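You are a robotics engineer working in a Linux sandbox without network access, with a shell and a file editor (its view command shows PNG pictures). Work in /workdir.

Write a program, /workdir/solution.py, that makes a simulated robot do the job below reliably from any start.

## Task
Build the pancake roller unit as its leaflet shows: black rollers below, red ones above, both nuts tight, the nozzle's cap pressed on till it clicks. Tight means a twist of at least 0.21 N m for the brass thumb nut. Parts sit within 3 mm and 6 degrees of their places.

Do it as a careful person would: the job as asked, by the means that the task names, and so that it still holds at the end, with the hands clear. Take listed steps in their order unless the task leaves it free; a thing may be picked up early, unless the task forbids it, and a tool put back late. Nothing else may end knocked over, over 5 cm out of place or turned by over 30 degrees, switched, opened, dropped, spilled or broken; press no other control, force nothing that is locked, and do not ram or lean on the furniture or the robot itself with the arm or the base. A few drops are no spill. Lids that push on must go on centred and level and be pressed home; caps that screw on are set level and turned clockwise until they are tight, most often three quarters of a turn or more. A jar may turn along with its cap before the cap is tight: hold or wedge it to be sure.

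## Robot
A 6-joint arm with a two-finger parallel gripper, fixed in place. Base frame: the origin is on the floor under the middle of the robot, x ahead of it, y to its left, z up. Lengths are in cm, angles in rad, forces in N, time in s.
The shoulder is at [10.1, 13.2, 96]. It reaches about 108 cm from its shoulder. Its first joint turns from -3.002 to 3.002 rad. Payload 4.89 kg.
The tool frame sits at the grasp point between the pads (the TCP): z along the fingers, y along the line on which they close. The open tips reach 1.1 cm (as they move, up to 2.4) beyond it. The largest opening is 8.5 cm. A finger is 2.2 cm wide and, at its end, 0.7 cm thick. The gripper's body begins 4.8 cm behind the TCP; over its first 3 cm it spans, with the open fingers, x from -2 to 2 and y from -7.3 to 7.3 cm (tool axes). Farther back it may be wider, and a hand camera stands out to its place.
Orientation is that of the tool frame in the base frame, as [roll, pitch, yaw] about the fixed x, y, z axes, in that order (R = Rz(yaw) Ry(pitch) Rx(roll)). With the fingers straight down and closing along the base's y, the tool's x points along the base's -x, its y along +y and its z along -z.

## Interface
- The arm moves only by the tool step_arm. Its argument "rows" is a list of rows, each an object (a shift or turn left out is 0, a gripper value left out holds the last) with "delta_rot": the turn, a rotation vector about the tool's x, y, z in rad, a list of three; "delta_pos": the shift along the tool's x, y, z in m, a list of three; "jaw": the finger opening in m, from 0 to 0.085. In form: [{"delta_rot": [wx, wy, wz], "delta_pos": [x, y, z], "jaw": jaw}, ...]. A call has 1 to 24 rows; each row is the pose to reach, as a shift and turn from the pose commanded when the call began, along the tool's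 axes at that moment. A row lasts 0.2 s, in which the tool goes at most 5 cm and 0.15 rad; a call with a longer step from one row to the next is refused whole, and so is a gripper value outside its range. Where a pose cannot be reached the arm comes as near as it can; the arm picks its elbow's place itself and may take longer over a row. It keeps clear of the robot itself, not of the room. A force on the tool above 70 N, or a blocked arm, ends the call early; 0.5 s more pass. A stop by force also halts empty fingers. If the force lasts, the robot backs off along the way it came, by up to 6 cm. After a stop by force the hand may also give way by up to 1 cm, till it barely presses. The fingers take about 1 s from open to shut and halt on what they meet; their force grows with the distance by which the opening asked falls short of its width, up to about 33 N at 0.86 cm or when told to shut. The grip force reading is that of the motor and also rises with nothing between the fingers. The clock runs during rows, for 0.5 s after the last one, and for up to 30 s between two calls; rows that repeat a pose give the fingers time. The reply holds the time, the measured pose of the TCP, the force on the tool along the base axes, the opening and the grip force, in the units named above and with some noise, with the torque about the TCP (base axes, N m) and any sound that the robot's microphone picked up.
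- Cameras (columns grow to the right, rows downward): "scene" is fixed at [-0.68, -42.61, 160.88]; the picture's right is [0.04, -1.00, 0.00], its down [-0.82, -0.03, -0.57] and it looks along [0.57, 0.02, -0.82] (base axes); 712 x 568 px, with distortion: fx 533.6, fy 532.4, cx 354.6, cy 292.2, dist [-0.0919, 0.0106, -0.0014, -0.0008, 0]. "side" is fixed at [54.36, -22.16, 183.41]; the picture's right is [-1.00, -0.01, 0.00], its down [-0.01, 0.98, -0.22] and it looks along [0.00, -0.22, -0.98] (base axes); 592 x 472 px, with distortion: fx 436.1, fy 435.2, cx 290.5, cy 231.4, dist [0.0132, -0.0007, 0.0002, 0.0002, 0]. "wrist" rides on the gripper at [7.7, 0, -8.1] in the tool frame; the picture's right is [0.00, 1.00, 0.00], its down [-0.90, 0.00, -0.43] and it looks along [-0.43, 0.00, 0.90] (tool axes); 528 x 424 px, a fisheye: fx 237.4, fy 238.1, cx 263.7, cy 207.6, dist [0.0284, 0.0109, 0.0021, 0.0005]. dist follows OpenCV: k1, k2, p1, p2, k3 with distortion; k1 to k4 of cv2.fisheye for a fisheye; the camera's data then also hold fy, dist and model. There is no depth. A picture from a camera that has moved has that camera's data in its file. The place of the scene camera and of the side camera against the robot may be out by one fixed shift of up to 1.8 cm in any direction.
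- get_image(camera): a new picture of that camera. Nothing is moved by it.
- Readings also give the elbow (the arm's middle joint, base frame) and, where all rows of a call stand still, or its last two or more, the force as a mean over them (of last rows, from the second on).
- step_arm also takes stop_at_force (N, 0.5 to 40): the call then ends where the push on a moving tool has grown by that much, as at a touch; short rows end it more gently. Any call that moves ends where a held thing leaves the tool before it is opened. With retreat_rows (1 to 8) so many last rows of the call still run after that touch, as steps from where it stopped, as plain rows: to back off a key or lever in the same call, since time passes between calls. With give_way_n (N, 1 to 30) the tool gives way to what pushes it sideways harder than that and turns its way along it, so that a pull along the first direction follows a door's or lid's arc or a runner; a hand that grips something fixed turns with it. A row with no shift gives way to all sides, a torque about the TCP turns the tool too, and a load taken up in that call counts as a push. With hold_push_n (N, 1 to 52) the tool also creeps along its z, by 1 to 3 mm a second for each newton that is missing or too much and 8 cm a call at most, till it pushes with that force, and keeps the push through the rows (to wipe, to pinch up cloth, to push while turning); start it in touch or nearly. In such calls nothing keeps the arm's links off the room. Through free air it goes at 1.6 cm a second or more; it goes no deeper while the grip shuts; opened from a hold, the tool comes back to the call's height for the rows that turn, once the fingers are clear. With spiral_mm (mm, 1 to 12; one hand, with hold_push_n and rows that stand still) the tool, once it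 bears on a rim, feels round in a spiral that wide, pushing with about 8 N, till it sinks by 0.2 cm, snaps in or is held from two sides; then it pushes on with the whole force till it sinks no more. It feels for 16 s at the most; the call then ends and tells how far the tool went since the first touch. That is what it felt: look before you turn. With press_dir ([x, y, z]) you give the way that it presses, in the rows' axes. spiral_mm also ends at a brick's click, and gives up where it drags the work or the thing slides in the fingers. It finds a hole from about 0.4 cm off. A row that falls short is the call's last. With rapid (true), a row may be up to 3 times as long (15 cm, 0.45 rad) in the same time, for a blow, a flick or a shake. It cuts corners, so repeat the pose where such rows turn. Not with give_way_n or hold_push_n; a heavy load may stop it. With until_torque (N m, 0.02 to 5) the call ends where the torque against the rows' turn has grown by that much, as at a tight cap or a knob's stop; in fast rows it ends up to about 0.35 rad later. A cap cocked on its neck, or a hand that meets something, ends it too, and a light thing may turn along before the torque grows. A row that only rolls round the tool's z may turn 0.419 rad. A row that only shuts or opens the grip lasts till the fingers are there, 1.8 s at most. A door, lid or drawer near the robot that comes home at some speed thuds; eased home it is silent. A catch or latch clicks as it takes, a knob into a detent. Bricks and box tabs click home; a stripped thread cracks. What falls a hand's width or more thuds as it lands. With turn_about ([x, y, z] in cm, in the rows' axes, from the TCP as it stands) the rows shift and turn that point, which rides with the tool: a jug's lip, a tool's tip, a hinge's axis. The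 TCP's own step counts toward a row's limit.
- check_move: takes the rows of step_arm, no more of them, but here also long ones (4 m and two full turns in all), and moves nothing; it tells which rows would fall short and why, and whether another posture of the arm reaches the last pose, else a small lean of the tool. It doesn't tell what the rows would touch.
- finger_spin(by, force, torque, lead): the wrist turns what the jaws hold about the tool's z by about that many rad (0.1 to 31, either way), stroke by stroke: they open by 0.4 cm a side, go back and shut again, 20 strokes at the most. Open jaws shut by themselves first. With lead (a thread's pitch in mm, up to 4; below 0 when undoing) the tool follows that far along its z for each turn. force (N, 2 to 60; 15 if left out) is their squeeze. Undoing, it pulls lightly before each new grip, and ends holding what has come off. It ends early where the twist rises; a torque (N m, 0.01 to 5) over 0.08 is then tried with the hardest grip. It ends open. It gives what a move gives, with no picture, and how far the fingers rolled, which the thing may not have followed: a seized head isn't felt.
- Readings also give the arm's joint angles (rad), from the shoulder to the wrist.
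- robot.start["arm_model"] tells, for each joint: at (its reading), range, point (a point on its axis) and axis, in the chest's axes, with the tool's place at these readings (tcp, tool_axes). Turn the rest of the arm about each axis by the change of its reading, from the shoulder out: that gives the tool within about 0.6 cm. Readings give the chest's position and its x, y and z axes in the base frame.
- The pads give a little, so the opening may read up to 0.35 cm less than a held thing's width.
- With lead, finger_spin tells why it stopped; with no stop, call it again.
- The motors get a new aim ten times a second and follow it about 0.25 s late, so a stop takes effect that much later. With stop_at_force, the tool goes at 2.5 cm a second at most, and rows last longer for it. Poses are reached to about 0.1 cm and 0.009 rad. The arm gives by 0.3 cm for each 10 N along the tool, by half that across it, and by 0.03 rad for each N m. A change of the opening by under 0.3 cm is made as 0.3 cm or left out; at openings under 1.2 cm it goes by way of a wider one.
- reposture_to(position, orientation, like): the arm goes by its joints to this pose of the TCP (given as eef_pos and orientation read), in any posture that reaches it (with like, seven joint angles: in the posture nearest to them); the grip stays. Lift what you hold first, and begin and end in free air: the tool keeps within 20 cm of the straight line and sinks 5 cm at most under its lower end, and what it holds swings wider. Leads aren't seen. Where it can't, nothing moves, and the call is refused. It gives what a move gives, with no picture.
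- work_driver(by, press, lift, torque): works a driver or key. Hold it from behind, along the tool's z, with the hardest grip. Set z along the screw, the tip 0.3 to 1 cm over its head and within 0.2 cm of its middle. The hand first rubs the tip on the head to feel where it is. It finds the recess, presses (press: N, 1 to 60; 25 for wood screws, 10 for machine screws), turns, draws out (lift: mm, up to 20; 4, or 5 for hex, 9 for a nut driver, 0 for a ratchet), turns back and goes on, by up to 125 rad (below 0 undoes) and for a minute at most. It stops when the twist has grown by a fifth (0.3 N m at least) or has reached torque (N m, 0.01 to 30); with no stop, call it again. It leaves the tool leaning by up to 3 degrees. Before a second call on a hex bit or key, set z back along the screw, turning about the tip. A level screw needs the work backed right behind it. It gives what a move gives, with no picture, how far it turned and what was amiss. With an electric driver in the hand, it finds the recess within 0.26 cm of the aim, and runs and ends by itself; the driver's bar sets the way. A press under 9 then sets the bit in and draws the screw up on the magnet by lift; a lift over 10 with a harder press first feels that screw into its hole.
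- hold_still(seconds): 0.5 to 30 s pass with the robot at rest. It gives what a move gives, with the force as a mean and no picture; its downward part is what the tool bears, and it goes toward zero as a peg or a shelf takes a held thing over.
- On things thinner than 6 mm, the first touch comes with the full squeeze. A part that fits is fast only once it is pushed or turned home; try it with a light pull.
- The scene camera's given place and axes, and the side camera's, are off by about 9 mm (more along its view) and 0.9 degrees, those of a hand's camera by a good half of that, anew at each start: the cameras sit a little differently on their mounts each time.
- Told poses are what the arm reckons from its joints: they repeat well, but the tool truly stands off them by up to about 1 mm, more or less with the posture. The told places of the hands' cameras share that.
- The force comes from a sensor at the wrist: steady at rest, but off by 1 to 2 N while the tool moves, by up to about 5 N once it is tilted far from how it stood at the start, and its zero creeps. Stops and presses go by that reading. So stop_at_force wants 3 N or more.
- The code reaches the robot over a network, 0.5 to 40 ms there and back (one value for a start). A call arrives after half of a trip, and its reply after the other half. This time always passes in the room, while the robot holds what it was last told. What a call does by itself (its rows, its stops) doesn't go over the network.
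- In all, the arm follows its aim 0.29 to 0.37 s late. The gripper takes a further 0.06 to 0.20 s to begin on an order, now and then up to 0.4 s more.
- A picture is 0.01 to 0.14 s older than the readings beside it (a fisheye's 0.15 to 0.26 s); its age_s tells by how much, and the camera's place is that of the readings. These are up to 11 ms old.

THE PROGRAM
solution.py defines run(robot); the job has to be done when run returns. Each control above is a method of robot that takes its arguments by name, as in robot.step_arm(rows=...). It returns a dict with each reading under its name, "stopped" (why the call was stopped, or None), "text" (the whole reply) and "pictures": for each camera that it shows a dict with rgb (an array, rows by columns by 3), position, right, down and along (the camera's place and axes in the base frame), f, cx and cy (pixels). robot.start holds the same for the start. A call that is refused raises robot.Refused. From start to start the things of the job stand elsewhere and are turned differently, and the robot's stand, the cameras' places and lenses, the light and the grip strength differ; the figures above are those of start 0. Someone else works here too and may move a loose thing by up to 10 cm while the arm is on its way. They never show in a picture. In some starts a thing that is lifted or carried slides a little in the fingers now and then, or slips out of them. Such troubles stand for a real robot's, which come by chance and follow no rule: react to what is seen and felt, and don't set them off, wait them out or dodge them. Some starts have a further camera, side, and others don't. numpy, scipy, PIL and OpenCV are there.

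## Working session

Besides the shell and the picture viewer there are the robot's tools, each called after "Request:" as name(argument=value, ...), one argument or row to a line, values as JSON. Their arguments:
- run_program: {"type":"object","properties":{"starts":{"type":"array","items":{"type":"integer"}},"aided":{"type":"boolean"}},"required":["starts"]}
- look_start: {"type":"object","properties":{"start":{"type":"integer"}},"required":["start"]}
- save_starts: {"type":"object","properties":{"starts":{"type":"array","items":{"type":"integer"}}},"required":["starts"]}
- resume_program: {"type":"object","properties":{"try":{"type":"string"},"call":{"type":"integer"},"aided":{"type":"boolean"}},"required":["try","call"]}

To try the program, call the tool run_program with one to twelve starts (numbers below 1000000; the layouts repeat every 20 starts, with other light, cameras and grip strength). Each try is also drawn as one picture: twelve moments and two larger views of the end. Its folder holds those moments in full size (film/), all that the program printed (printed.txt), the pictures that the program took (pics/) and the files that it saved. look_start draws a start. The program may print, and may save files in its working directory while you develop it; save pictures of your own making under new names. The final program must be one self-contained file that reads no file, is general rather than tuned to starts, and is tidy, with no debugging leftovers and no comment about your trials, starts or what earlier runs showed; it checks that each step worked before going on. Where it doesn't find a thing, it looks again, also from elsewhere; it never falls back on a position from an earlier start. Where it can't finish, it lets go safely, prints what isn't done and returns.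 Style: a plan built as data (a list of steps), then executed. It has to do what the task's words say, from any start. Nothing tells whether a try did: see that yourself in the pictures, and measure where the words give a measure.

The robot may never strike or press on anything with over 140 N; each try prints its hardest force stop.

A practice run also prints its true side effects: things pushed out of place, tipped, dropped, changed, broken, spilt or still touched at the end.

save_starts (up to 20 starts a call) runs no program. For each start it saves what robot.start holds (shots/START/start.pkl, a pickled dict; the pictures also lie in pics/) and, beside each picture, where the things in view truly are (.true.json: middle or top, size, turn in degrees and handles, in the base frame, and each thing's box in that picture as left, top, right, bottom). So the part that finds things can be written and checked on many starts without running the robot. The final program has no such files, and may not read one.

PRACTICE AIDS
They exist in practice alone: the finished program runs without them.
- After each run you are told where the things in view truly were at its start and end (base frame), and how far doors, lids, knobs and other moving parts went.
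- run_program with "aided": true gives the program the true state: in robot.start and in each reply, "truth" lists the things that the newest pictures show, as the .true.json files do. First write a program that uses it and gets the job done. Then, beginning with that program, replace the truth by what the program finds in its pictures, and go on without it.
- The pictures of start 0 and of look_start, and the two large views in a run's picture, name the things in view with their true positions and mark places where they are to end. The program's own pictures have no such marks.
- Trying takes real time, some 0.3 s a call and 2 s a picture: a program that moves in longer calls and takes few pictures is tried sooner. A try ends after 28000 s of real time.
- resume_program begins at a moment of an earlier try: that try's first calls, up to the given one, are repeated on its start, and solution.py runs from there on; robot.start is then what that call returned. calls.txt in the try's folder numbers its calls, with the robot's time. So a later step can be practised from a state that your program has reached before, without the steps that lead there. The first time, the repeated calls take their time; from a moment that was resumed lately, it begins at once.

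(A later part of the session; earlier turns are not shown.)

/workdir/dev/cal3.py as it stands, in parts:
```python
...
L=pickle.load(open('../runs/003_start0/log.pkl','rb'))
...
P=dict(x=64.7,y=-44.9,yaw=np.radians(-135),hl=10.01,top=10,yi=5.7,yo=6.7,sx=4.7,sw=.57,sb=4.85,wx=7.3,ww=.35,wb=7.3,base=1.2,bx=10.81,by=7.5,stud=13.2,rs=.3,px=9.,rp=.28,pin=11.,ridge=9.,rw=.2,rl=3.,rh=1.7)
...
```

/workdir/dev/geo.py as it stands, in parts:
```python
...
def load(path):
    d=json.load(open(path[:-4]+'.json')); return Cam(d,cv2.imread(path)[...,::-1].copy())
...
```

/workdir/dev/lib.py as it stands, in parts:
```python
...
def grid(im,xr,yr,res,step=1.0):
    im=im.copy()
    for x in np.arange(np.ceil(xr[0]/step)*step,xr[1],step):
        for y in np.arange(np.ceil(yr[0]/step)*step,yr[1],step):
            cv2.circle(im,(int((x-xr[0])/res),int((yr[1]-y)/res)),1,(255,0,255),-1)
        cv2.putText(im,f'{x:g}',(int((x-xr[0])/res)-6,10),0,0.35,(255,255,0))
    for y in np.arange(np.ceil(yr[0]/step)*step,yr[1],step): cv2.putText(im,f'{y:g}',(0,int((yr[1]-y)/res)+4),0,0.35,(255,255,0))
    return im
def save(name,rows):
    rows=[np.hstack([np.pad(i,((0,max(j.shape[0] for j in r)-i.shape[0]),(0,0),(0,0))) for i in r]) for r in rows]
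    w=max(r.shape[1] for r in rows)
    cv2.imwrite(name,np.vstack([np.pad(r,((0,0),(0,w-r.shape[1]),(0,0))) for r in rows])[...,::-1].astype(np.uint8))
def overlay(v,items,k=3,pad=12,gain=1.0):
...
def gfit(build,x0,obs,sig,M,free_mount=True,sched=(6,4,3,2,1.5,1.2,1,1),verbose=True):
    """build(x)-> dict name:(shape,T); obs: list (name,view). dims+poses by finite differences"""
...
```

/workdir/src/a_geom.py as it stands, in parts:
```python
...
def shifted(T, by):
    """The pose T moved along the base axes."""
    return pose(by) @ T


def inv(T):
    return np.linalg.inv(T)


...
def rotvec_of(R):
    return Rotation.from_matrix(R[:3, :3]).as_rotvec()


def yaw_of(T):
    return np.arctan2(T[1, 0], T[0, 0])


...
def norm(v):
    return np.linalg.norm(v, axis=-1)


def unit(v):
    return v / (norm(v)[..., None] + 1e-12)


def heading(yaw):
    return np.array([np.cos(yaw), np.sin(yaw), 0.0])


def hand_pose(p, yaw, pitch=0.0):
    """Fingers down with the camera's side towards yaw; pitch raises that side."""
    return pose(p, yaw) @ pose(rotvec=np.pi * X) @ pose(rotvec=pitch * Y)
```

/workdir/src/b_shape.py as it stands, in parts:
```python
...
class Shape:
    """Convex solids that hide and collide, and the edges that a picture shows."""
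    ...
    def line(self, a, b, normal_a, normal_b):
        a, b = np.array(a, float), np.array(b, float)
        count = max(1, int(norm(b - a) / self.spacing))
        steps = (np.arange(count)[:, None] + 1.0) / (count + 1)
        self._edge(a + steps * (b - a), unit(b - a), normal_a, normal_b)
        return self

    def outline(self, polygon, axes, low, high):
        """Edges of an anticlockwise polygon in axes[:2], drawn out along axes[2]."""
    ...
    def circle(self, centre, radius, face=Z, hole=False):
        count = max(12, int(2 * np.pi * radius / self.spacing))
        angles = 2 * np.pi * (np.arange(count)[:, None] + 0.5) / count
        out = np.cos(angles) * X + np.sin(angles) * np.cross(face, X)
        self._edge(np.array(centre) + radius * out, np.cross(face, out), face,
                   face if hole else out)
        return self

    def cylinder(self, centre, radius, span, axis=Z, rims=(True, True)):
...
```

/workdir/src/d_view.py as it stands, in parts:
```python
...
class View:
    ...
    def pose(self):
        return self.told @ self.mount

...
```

View /tmp/a.png

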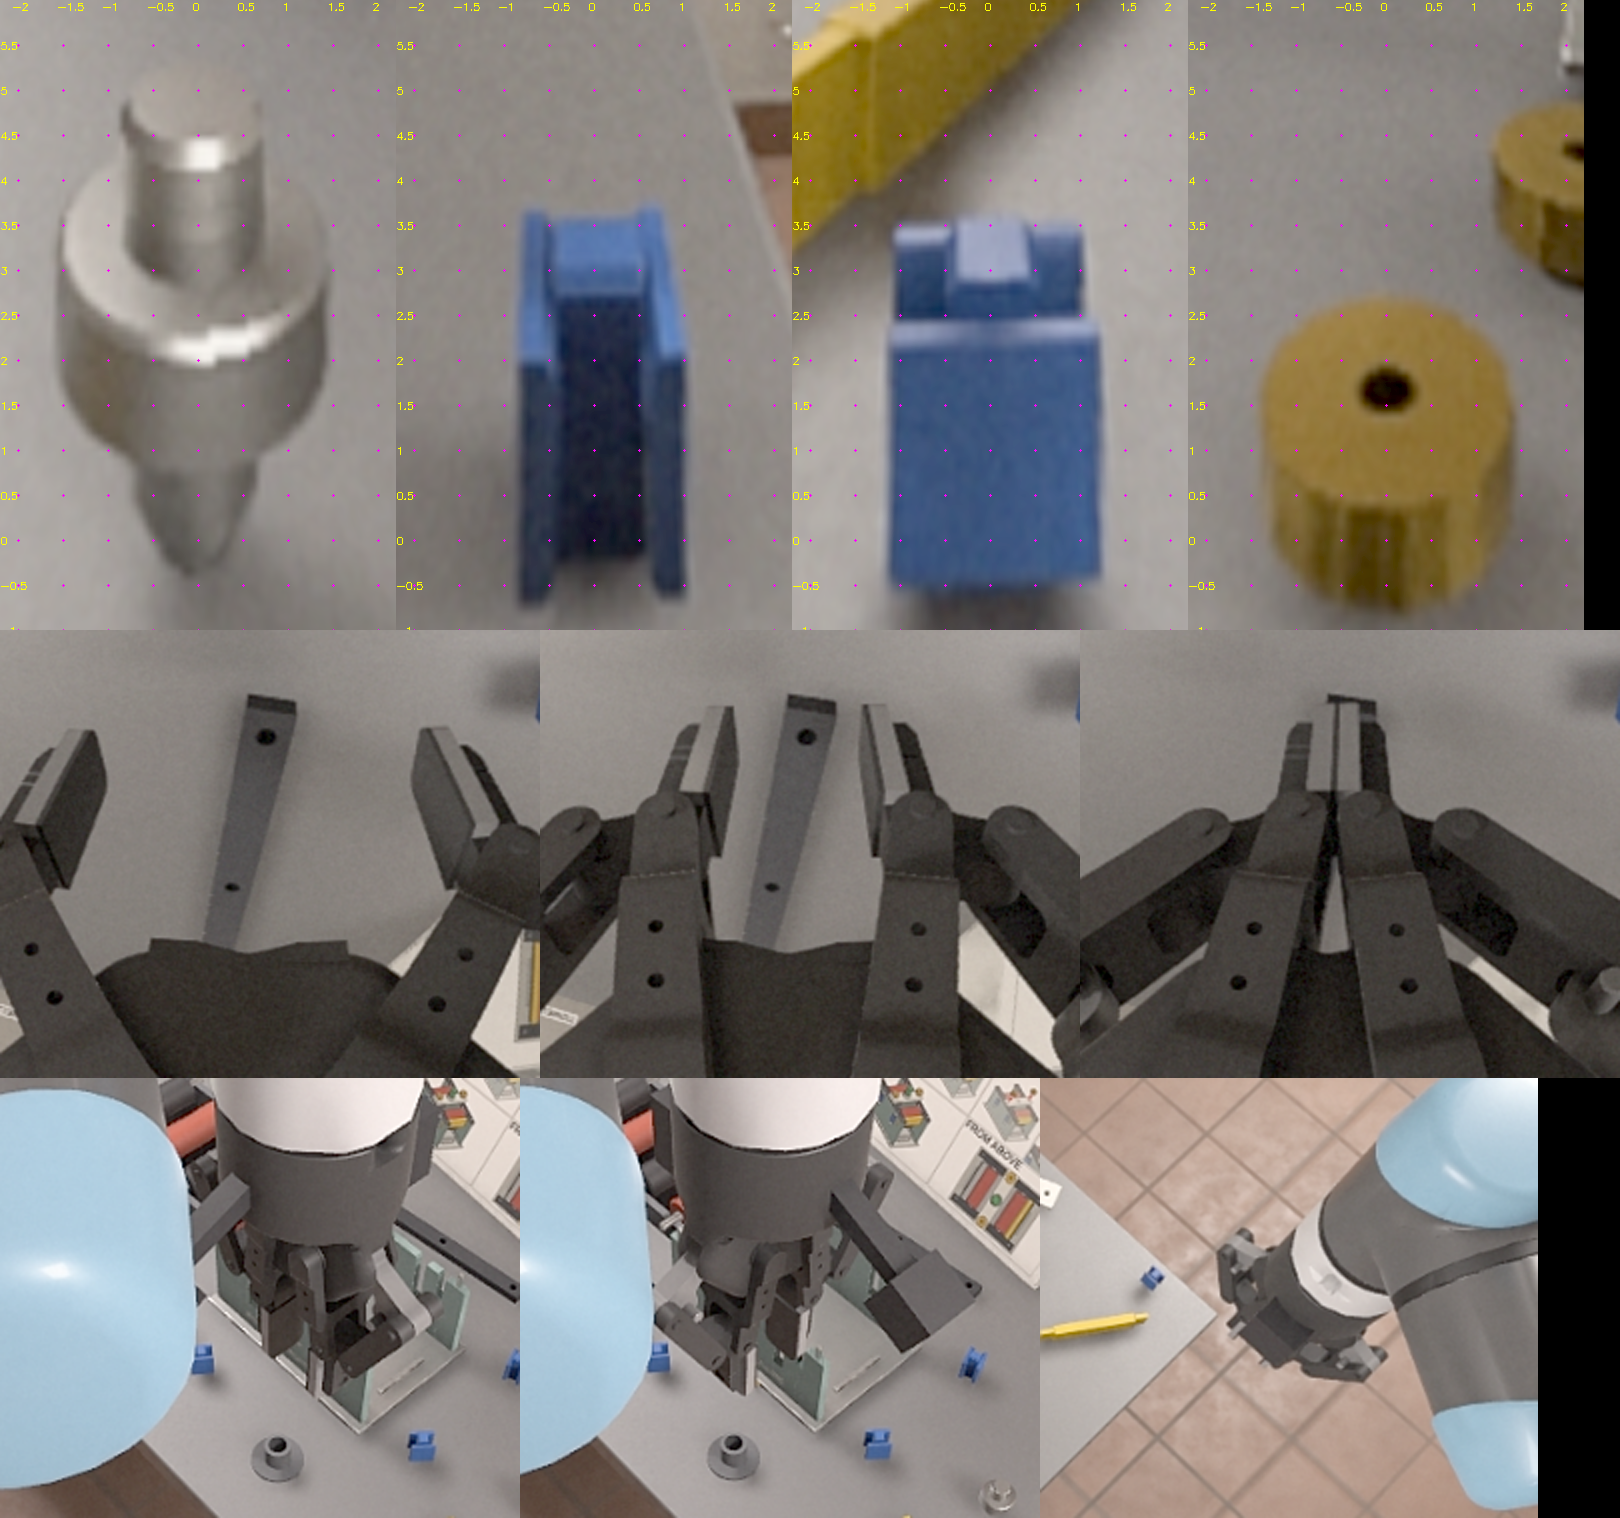

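```bash
cd /workdir/dev; cat > cal5.py <<'E'
from lib import *
import cal3,cal4
V=cal3.V; W=cal4.V; M=np.load('M1.npy')
for v in V+W[:13]: v.mount=M
for v in W[:13]: v.blockers=[(cal3.fing,v.hand,.1)]
def do(P,f,views,sched=(3,2,2,1.5,1,1,1),show=(0,1),k=4,fix=()):
    x=gfit(lambda x:{'a':f(**dict(zip(P,x)))},list(P.values()),[('a',v) for v in views],[1e-4 if k in fix else .3 for k in P],M,False,sched,False)
    print(f.__name__,{k:round(float(v),3) for k,v in zip(P,x)})
    r=f(**dict(zip(P,x)))
    return [overlay(views[i],[(r[0],r[1] if len(r)==2 else views[i].hand@r[1])],k,6,1.5) for i in show]
def spacer(x,y,yaw,hx,hy,iy,z0,z1,cx,cy,top):
    s=Shape(.2).box((-hx,hx),(iy,hy),(z0,z1)).box((-hx,hx),(-hy,-iy),(z0,z1)).box((-cx,cx),(-cy,cy),(z0,top),False).outline([(-cx,-cy),(cx,-cy),(cx,cy),(-cx,cy)],(X,Y,Z),2.9,top)
    return s,pose((x,y,74),yaw)
def nozzle(x,y,r1,f0,f1,r2,top,r0):
    return Shape(.2).cylinder((0,0,0),r1,(f0,f1)).cylinder((0,0,0),r2,(f1,top)).cylinder((0,0,0),r0,(.8,f0),rims=(0,0)),pose((x,y,74))
def nut(x,y,r,z0,z1,h): return Shape(.2).cylinder((0,0,0),r,(z0,z1)).circle((0,0,z1),h,hole=True),pose((x,y,74))
def cap(x,y,r,z1): return Shape(.2).cylinder((0,0,0),r,(0,z1)),pose((x,y,74))
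def stand(x,y,r,z0,r1,z1,h): return Shape(.2).cylinder((0,0,0),r,(0,z0)).cylinder((0,0,0),r1,(z0,z1)).circle((0,0,z1),h,hole=True),pose((x,y,74))
def roller(x,y,z,yaw,r,hl,ra,ha): return Shape(.3).cylinder((0,0,0),r,(-hl,hl),Y).cylinder((0,0,0),ra,(hl,ha),Y,(0,1)).cylinder((0,0,0),ra,(-ha,-hl),Y,(1,0)),pose((x,y,z),yaw)
def wiper(x,y,yaw,hx,hl,z0,z1,tx,tl,t0,t1): return Shape(.3).box((-hx,hx),(-hl,hl),(z0,z1)).box((-tx,tx),(hl,tl),(t0,t1)).box((-tx,tx),(-tl,-hl),(t0,t1)),pose((x,y,74),yaw)
def keeper(x,y,yaw,hl,hw,z1,px,r,r0): return Shape(.2).box((-hl,hl),(-hw,hw),(0,z1)).circle((px,0,z1),r,hole=True).circle((-px,0,z1),r,hole=True).circle((0,0,z1),r0,hole=True),pose((x,y,74),yaw)
def pan(x,y,yaw,hx,hy,rim,fx,fy,z0,w,l,top):
    s=Shape(.3).box((-w,w),(-l,l),(z0,top))
    for a,b,z in ((hx,hy,rim),(fx,fy,z0)):
        for k in(-1,1): s.line((k*a,-b+.5,z),(k*a,b-.5,z),Z,Z).line((-a+.5,k*b,z),(a-.5,k*b,z),Z,Z)
    return s,pose((x,y,74),yaw)
D=np.radians
r1=do(dict(x=28,y=-62.9,yaw=D(134),hx=1.1,hy=.85,iy=.55,z0=.2,z1=3.,cx=.45,cy=.48,top=3.2),spacer,[V[i] for i in range(16,22)]+W[9:11],show=(0,6,7))
r1+=do(dict(x=44.8,y=-63.2,r1=1.5,f0=2.,f1=3.2,r2=.75,top=4.8,r0=.7),nozzle,[W[7],W[8],V[28],V[29],V[30],V[25]],show=(0,4))
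r1+=do(dict(x=61.5,y=-24.4,r=1.4,z0=.3,z1=1.6,h=.3),nut,[W[11],V[37],V[38],V[39],V[6],V[7]],show=(0,))
r1+=do(dict(x=85.6,y=-46,r=1.1,z1=2.),cap,[V[i] for i in (3,4,12,14,15,46,47,49,7)],sched=(8,6,4,3,2,1.5,1,1),show=(1,6))
c=V[6]; from geo import Cam
p=Cam(dict(cal3.L[6][1],position=c.eye,right=c.pose[:3,0],down=c.pose[:3,1],along=c.pose[:3,2])).onz(np.array([370/2+60,97/2]),74.3); print(p)
r1+=do(dict(x=p[0],y=p[1],r=2.4,z0=.4,r1=1.1,z1=3,h=.7),stand,[V[i] for i in (6,1,2,7,8,10,12)],sched=(6,4,3,2,1.5,1,1),show=(1,))
r2=do(dict(x=80.2,y=-36.5,z=76.5,yaw=D(-135),r=1.8,hl=5.3,ra=.5,ha=7.5),roller,[V[i] for i in (46,47,48,50,51,0,3)],k=2)
r2+=do(dict(x=35.88,y=-56.38,yaw=D(100),hx=.6,hl=5.25,z0=0,z1=2.6,tx=.3,tl=6.9,t0=0.1,t1=2.6),wiper,[V[i] for i in range(22,28)],show=(1,4),k=2)
r2+=do(dict(x=76.15,y=-55.9,yaw=D(-130),hl=10.2,hw=.9,z1=1,px=9.1,r=.37,r0=.37),keeper,[V[i] for i in (3,4,5,9,11,13)],show=(1,),k=3)
r3=do(dict(x=77.5,y=-13.5,yaw=D(-112),hx=8.5,hy=5.5,rim=1.4,fx=7.9,fy=4.9,z0=.1,w=.25,l=3,top=1.8),pan,[V[i] for i in range(40,46)]+[W[12]],show=(1,6),k=2)
for i in (0,1,2,3,4,5):
    v=W[i]; v.blockers=[]; j=cal4.L[i][2]['grip_width']/2
    def fingers(tip,fx,g,t,ln,dy):
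        s=Shape(.2)
        for k in (-1,1):
            a,b=k*g+dy,k*(g+t)+dy
            s.line((fx,a,tip),(fx,b,tip),X,X).line((fx,a,tip),(fx,a,tip-ln),X,X).line((fx,b,tip),(fx,b,tip-ln),X,X).line((fx,a,tip-ln),(fx,b,tip-ln),X,X).line((fx,a,tip),(-fx,a,tip),X,X)
        return s,np.eye(4),1
    im=do(dict(tip=2.42-5.7+np.sqrt(5.7**2-(j-.6)**2),fx=1.1,g=j,t=.65,ln=3.75,dy=0),fingers,[v],show=(0,),k=3,fix=('fx',),sched=(3,2,1.5,1,1,1))
    if i==3: r3+=im
save('/tmp/a.png',[r1,r2,r3])
E
python3 cal5.py
```

```text
spacer {'x': 28.008, 'y': -62.943, 'yaw': 2.34, 'hx': 1.096, 'hy': 0.83, 'iy': 0.532, 'z0': 0.429, 'z1': 3.01, 'cx': 0.368, 'cy': 0.471, 'top': 3.305}
nozzle {'x': 44.79, 'y': -63.203, 'r1': 1.466, 'f0': 2.0, 'f1': 3.468, 'r2': 0.757, 'top': 4.687, 'r0': 0.7}
nut {'x': 61.524, 'y': -24.377, 'r': 1.378, 'z0': 0.789, 'z1': 1.663, 'h': 0.295}
cap {'x': 86.268, 'y': -45.705, 'r': 1.179, 'z1': 1.891}
[ 49.25651286 -39.8556059   74.3       ]
stand {'x': 49.208, 'y': -39.923, 'r': 2.426, 'z0': 0.306, 'r1': 0.793, 'z1': 2.835, 'h': 0.797}
roller {'x': 80.237, 'y': -36.443, 'z': 76.584, 'yaw': -2.356, 'r': 1.791, 'hl': 5.266, 'ra': 0.438, 'ha': 7.415}
wiper {'x': 35.809, 'y': -56.381, 'yaw': 1.749, 'hx': 0.582, 'hl': 5.16, 'z0': 0.248, 'z1': 2.791, 'tx': 0.292, 'tl': 6.81, 't0': 0.225, 't1': 2.821}
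keeper {'x': 76.253, 'y': -55.97, 'yaw': -2.274, 'hl': 10.2, 'hw': 0.911, 'z1': 0.867, 'px': 9.199, 'r': 0.318, 'r0': 0.324}
pan {'x': 77.485, 'y': -13.442, 'yaw': -1.951, 'hx': 8.417, 'hy': 5.369, 'rim': 1.567, 'fx': 7.939, 'fy': 4.994, 'z0': 0.548, 'w': 0.251, 'l': 2.984, 'top': 1.879}
fingers {'tip': 1.256, 'fx': 1.1, 'g': 4.398, 't': 0.527, 'ln': 4.028, 'dy': 0.038}
fingers {'tip': 1.677, 'fx': 1.1, 'g': 3.002, 't': 0.681, 'ln': 3.67, 'dy': 0.044}
fingers {'tip': 1.942, 'fx': 1.1, 'g': 2.26, 't': 0.675, 'ln': 3.648, 'dy': 0.044}
fingers {'tip': 2.089, 'fx': 1.1, 'g': 1.766, 't': 0.673, 'ln': 3.67, 'dy': 0.039}
fingers {'tip': 2.1, 'fx': 1.1, 'g': 1.256, 't': 0.682, 'ln': 3.594, 'dy': 0.043}
fingers {'tip': 1.996, 'fx': 1.1, 'g': 0.76, 't': 0.68, 'ln': 3.446, 'dy': 0.033}
```

View /tmp/a.png

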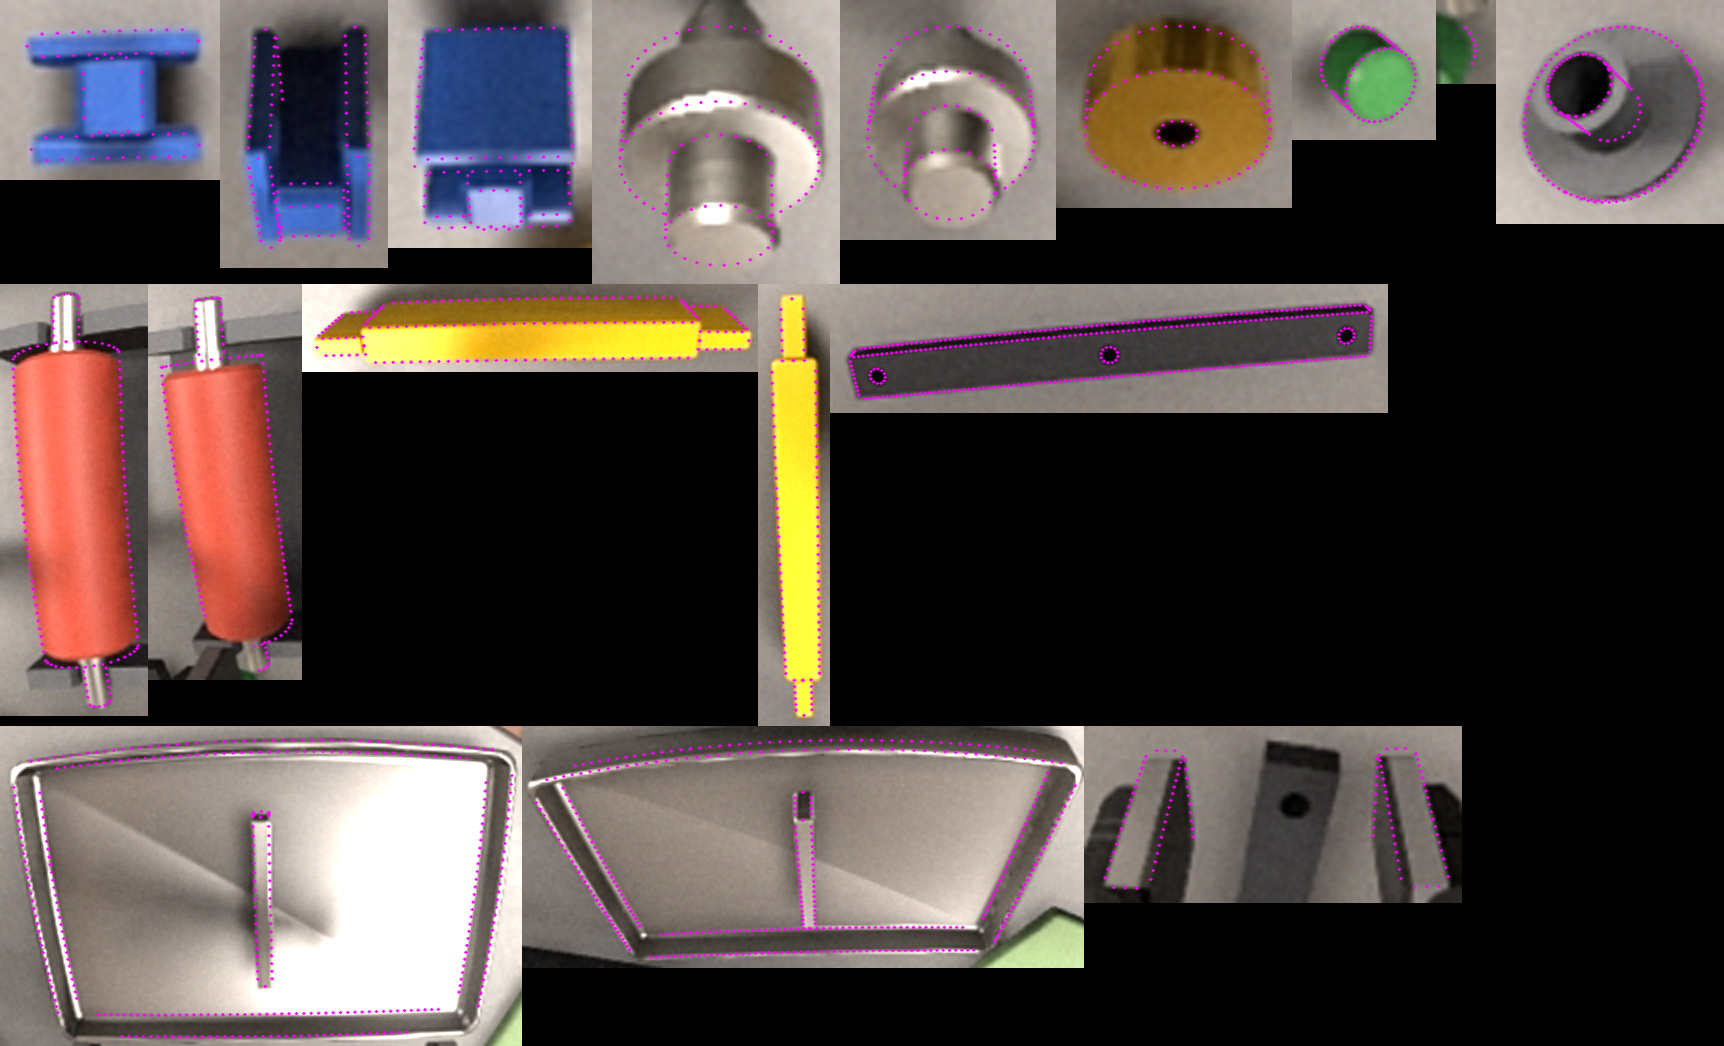

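```bash
cd /workdir/src; cat > f_arm.py <<'E'

# --------------------------------------------------------------------- arm

SHOULDER = np.array([6.0, 0.0, 96.0])
SIDE_OFFSET, ARM_LENGTH, WRIST_LENGTH, HAND_LENGTH = 13.35, 81.0, 10.0, 24.2
ROLL_LIMIT = 2.95
ROW_SHIFT, ROW_TURN, CALL_ROWS = 4.0, 0.14, 20


class Trouble(Exception):
    """A step did not work as it should."""


def wrist_frame(position, fingers):
    """The centre of the wrist, the arm's radial direction, and the wrist's axis."""
    centre = position - HAND_LENGTH * fingers - SHOULDER
    bearing = np.arctan2(centre[1], centre[0]) - np.arcsin(SIDE_OFFSET / max(norm(centre[:2]), 20))
    return centre, heading(bearing), unit(np.cross(fingers, heading(bearing + np.pi / 2)))


def spare_reach(T):
    centre, radial, axis = wrist_frame(T[:3, 3], T[:3, 2])
    centre = centre - WRIST_LENGTH * axis
    return ARM_LENGTH - np.hypot(centre @ radial, centre[2])


def roll_of(T):
    """The angle of the last joint."""
    axis = wrist_frame(T[:3, 3], T[:3, 2])[2]
    return np.arctan2(np.cross(T[:3, 0], axis) @ T[:3, 2], -axis @ T[:3, 0])


def rolled_pose(position, fingers, roll):
    axis = wrist_frame(position, fingers)[2]
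    T = pose(position)
    T[:3, :3] = np.c_[-axis, np.cross(axis, fingers), fingers]
    return T @ pose(yaw=roll)


def reachable(T, spare=0.0):
    return spare_reach(T) >= spare and abs(roll_of(T)) <= ROLL_LIMIT


def drawn_in(T):
    """The pose T, moved towards the shoulder if the arm is too short for it."""
    for _ in range(4):
        T = shifted(T, min(spare_reach(T), 0) * unit((T[:3, 3] - SHOULDER) * [1, 1, 0]))
    return T


def straight(a, b, step=ROW_SHIFT):
    """Poses from a to b along a line."""
    change = inv(a) @ b
    shift, turn = change[:3, 3], rotvec_of(change)
    count = int(max(norm(shift) / step, norm(turn) / ROW_TURN)) + 1
    return [a @ pose(shift * k / count, rotvec=turn * k / count) for k in range(1, count + 1)]


def sweep(a, b):
    """Poses from a to b that keep the last joint off its stop and the arm in reach."""
    ends = [np.r_[T[:3, 3], T[:3, 2], roll_of(T)] for T in (a, b)]
    count = int(max(norm(ends[1][:3] - ends[0][:3]) / 3, abs(ends[1][6] - ends[0][6]) / 0.11,
                    norm(rotvec_of(inv(a) @ b)) / 0.11)) + 1
    path = [a]
    for v in np.linspace(*ends, count + 1)[1:]:
        path += straight(path[-1], drawn_in(rolled_pose(v[:3], unit(v[3:6]), v[6])))
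    return path[1:]


class Arm:
    """Moves the hand to poses in the base frame and keeps its last readings."""

    def __init__(self, robot):
        self.robot = robot
        self.read(robot.start)
        self.aim = self.pose

    def read(self, reply):
        self.reply = reply
        self.pose = pose(reply["eef_pos"], rotvec=Rotation.from_euler("xyz", reply["orientation"]).as_rotvec())
        self.opening = reply["grip_width"]
        self.force = np.array(reply["force"], float)
        return reply

    def follow(self, path, jaw=None, rest=0, **options):
        """Runs through the poses; False if the arm was stopped on the way."""
        path = path + path[-1:] * rest
        while path:
            count = len(path) if len(path) <= CALL_ROWS + rest and len(path) <= 22 else CALL_ROWS
            chunk, path = path[:count], path[count:]
            changes = [inv(self.aim) @ T for T in chunk]
            rows = [{"delta_pos": (T[:3, 3] / 100).tolist(), "delta_rot": rotvec_of(T).tolist()}
                    for T in changes]
            if jaw is not None:
                rows[0]["jaw"] = float(jaw) / 100
            reply = self.read(self.robot.step_arm(rows=rows, **options))
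            self.aim = chunk[-1]
            if reply["stopped"] or "out of reach" in reply["text"]:
                self.aim = self.pose
                return False
        return True

E
cd ../dev; cat > e4.py <<'E'
def run(robot):
    arm=Arm(robot)
    fr=[t for t in robot.start['truth'] if t['name']=='roller frame'][0]
    F=pose([*fr['centre'][:2],74],np.radians(fr['yaw']))
    d=F[:3,3]-SHOULDER; b0=np.arctan2(d[1],d[0])
    def look(T):
        if not arm.follow(sweep(arm.aim,T),rest=1): print('STOP',arm.reply['text'])
        print(round(roll_of(arm.pose),3),arm.reply['joint angles'][-1],round(spare_reach(arm.pose),2),arm.reply['joint angles'][3])
        robot.get_image(camera='wrist')
    bs=np.radians([-38,-21,-4,13,30])
    for r,bb in ((58,bs),(75,bs[::-1])):
        for b in bb:
            H=hand_pose((0,0,0),b0+b+np.pi,-0.17)
            H[:3,3]=SHOULDER*[1,1,0]+r*heading(b0+b)+106*Z-H[:3,:3]@[7.7,0,-8.1]
            look(H)
    Ts=[hand_pose(F[:3,3]+18.5*Z-3*heading(yaw_of(F)+k*np.pi/2+.3),yaw_of(F)+k*np.pi/2+.3) for k in range(4)]
    for T in sorted(Ts,key=roll_of):
        look(rolled_pose(T[:3,3],-Z,np.clip(roll_of(T),-2.9,2.9)))
E
cat ../src/a_geom.py ../src/f_arm.py e4.py > ../solution.py
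```

```text
(no output)
```

Request:
run_program(
  starts=[0,3],
  aided=true,
)

```text
start 0: the program ran to its end; ended at 46 s after 30 calls; force stops 0; side effects: none; picture: runs/005_start0/film.png
truly, at the start (base frame, cm): roller frame middle [64.7, -44.9, 80.6], turned -135.0 degrees; crumb pan middle [77.5, -13.5, 74.9], turned -112.0 degrees; black roller middle [93.3, -23.3, 76.5], turned -135.0 degrees; black roller middle [84.6, -32.1, 76.5], turned -135.0 degrees; red roller middle [80.2, -36.5, 76.5], turned -135.0 degrees; red roller middle [89.0, -27.7, 76.5], turned -135.0 degrees; blue spacer middle [58.9, -32.2, 75.6], turned -80.0 degrees; blue spacer middle [59.7, -62.3, 75.6], turned -27.0 degrees; blue spacer middle [28.0, -62.9, 75.6], turned 134.0 degrees; blue spacer middle [50.3, -53.0, 75.6], turned 96.0 degrees; yellow wiper middle [35.8, -56.4, 75.3], turned 100.0 degrees; keeper bar middle [76.1, -55.9, 74.5], turned -130.0 degrees; keeper bar middle [61.8, -78.9, 74.5], turned -41.0 degrees; white bridge middle [40.2, -71.6, 74.5], turned 66.0 degrees; batter nozzle middle [44.8, -63.2, 76.4], turned 53.0 degrees; brass thumb nut middle [61.5, -24.4, 74.8], turned 32.0 degrees
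truly, at the end (base frame, cm): roller frame middle [64.7, -44.9, 80.6], turned -135.0 degrees; crumb pan middle [77.5, -13.5, 74.9], turned -112.0 degrees; black roller middle [93.3, -23.3, 76.5], turned -135.0 degrees; black roller middle [84.6, -32.1, 76.5], turned -135.0 degrees; red roller middle [80.2, -36.5, 76.5], turned -135.0 degrees; red roller middle [89.0, -27.7, 76.5], turned -135.0 degrees; blue spacer middle [58.9, -32.2, 75.6], turned -80.0 degrees; blue spacer middle [59.7, -62.3, 75.6], turned -27.0 degrees; blue spacer middle [28.0, -62.9, 75.6], turned 134.0 degrees; blue spacer middle [50.3, -53.0, 75.6], turned 96.0 degrees; yellow wiper middle [35.8, -56.4, 75.3], turned 100.0 degrees; keeper bar middle [76.1, -55.9, 74.5], turned -130.0 degrees; keeper bar middle [61.8, -78.9, 74.5], turned -41.0 degrees; white bridge middle [40.2, -71.6, 74.5], turned 66.0 degrees; batter nozzle middle [44.8, -63.2, 76.4], turned 53.0 degrees; brass thumb nut middle [61.5, -24.4, 74.8], turned 32.0 degrees
-0.215 -0.216 23.36 1.578
-0.21 -0.211 23.41 1.58
-0.21 -0.211 23.53 1.581
-0.211 -0.211 23.52 1.583
-0.206 -0.206 23.41 1.58
-0.171 -0.171 7.51 0.908
-0.169 -0.169 7.67 0.915
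-0.164 -0.164 7.6 0.909
-0.166 -0.166 7.57 0.908
-0.167 -0.168 7.69 0.915
-1.886 -1.887 15.5 1.281
-0.336 -0.337 12.06 1.134
1.182 1.182 14.48 1.241
2.779 2.779 17.91 1.379

start 3: the program ran to its end; ended at 45 s after 29 calls; force stops 0; side effects: none; picture: runs/005_start3/film.png
truly, at the start (base frame, cm): roller frame middle [66.7, -44.0, 80.6], turned -43.0 degrees; crumb pan middle [67.0, -17.4, 74.9], turned -148.0 degrees; black roller middle [91.9, -21.7, 76.5], turned -136.0 degrees; black roller middle [82.9, -30.3, 76.5], turned -136.0 degrees; red roller middle [78.5, -34.6, 76.5], turned -136.0 degrees; red roller middle [87.4, -26.0, 76.5], turned -136.0 degrees; blue spacer middle [32.0, -59.3, 75.6], turned -49.0 degrees; blue spacer middle [36.0, -70.2, 75.6], turned -133.0 degrees; blue spacer middle [48.4, -53.5, 75.6], turned 154.0 degrees; blue spacer middle [43.4, -54.9, 75.6], turned 105.0 degrees; yellow wiper middle [48.4, -40.8, 75.3], turned -45.0 degrees; keeper bar middle [39.4, -60.5, 74.5], turned 133.0 degrees; keeper bar middle [56.0, -62.9, 74.5], turned 44.0 degrees; white bridge middle [62.8, -80.8, 74.5], turned -62.0 degrees; batter nozzle middle [22.5, -52.1, 76.4], turned 73.0 degrees; brass thumb nut middle [51.4, -26.3, 74.8], turned 35.0 degrees
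truly, at the end (base frame, cm): roller frame middle [66.7, -44.0, 80.6], turned -43.0 degrees; crumb pan middle [67.0, -17.4, 74.9], turned -148.0 degrees; black roller middle [91.9, -21.7, 76.5], turned -136.0 degrees; black roller middle [82.9, -30.3, 76.5], turned -136.0 degrees; red roller middle [78.5, -34.6, 76.5], turned -136.0 degrees; red roller middle [87.4, -26.0, 76.5], turned -136.0 degrees; blue spacer middle [32.0, -59.3, 75.6], turned -49.0 degrees; blue spacer middle [36.0, -70.2, 75.6], turned -133.0 degrees; blue spacer middle [48.4, -53.5, 75.6], turned 154.0 degrees; blue spacer middle [43.4, -54.9, 75.6], turned 105.0 degrees; yellow wiper middle [48.4, -40.8, 75.3], turned -45.0 degrees; keeper bar middle [39.4, -60.5, 74.5], turned 133.0 degrees; keeper bar middle [56.0, -62.9, 74.5], turned 44.0 degrees; white bridge middle [62.8, -80.8, 74.5], turned -62.0 degrees; batter nozzle middle [22.5, -52.1, 76.4], turned 73.0 degrees; brass thumb nut middle [51.4, -26.3, 74.8], turned 35.0 degrees
-0.21 -0.211 23.42 1.58
-0.211 -0.213 23.39 1.578
-0.21 -0.211 23.39 1.58
-0.207 -0.208 23.33 1.576
-0.209 -0.211 23.34 1.576
-0.164 -0.166 7.46 0.902
-0.166 -0.166 7.49 0.904
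-0.168 -0.169 7.61 0.911
-0.169 -0.169 7.46 0.902
-0.165 -0.166 7.66 0.913
-1.891 -1.892 14.4 1.236
-0.34 -0.342 10.99 1.086
1.175 1.173 13.42 1.194
2.77 2.768 16.78 1.335
```

```bash
cd /workdir
sed -i 's/^        print(round(roll_of.*$//' solution.py
```

```text
(no output)
```

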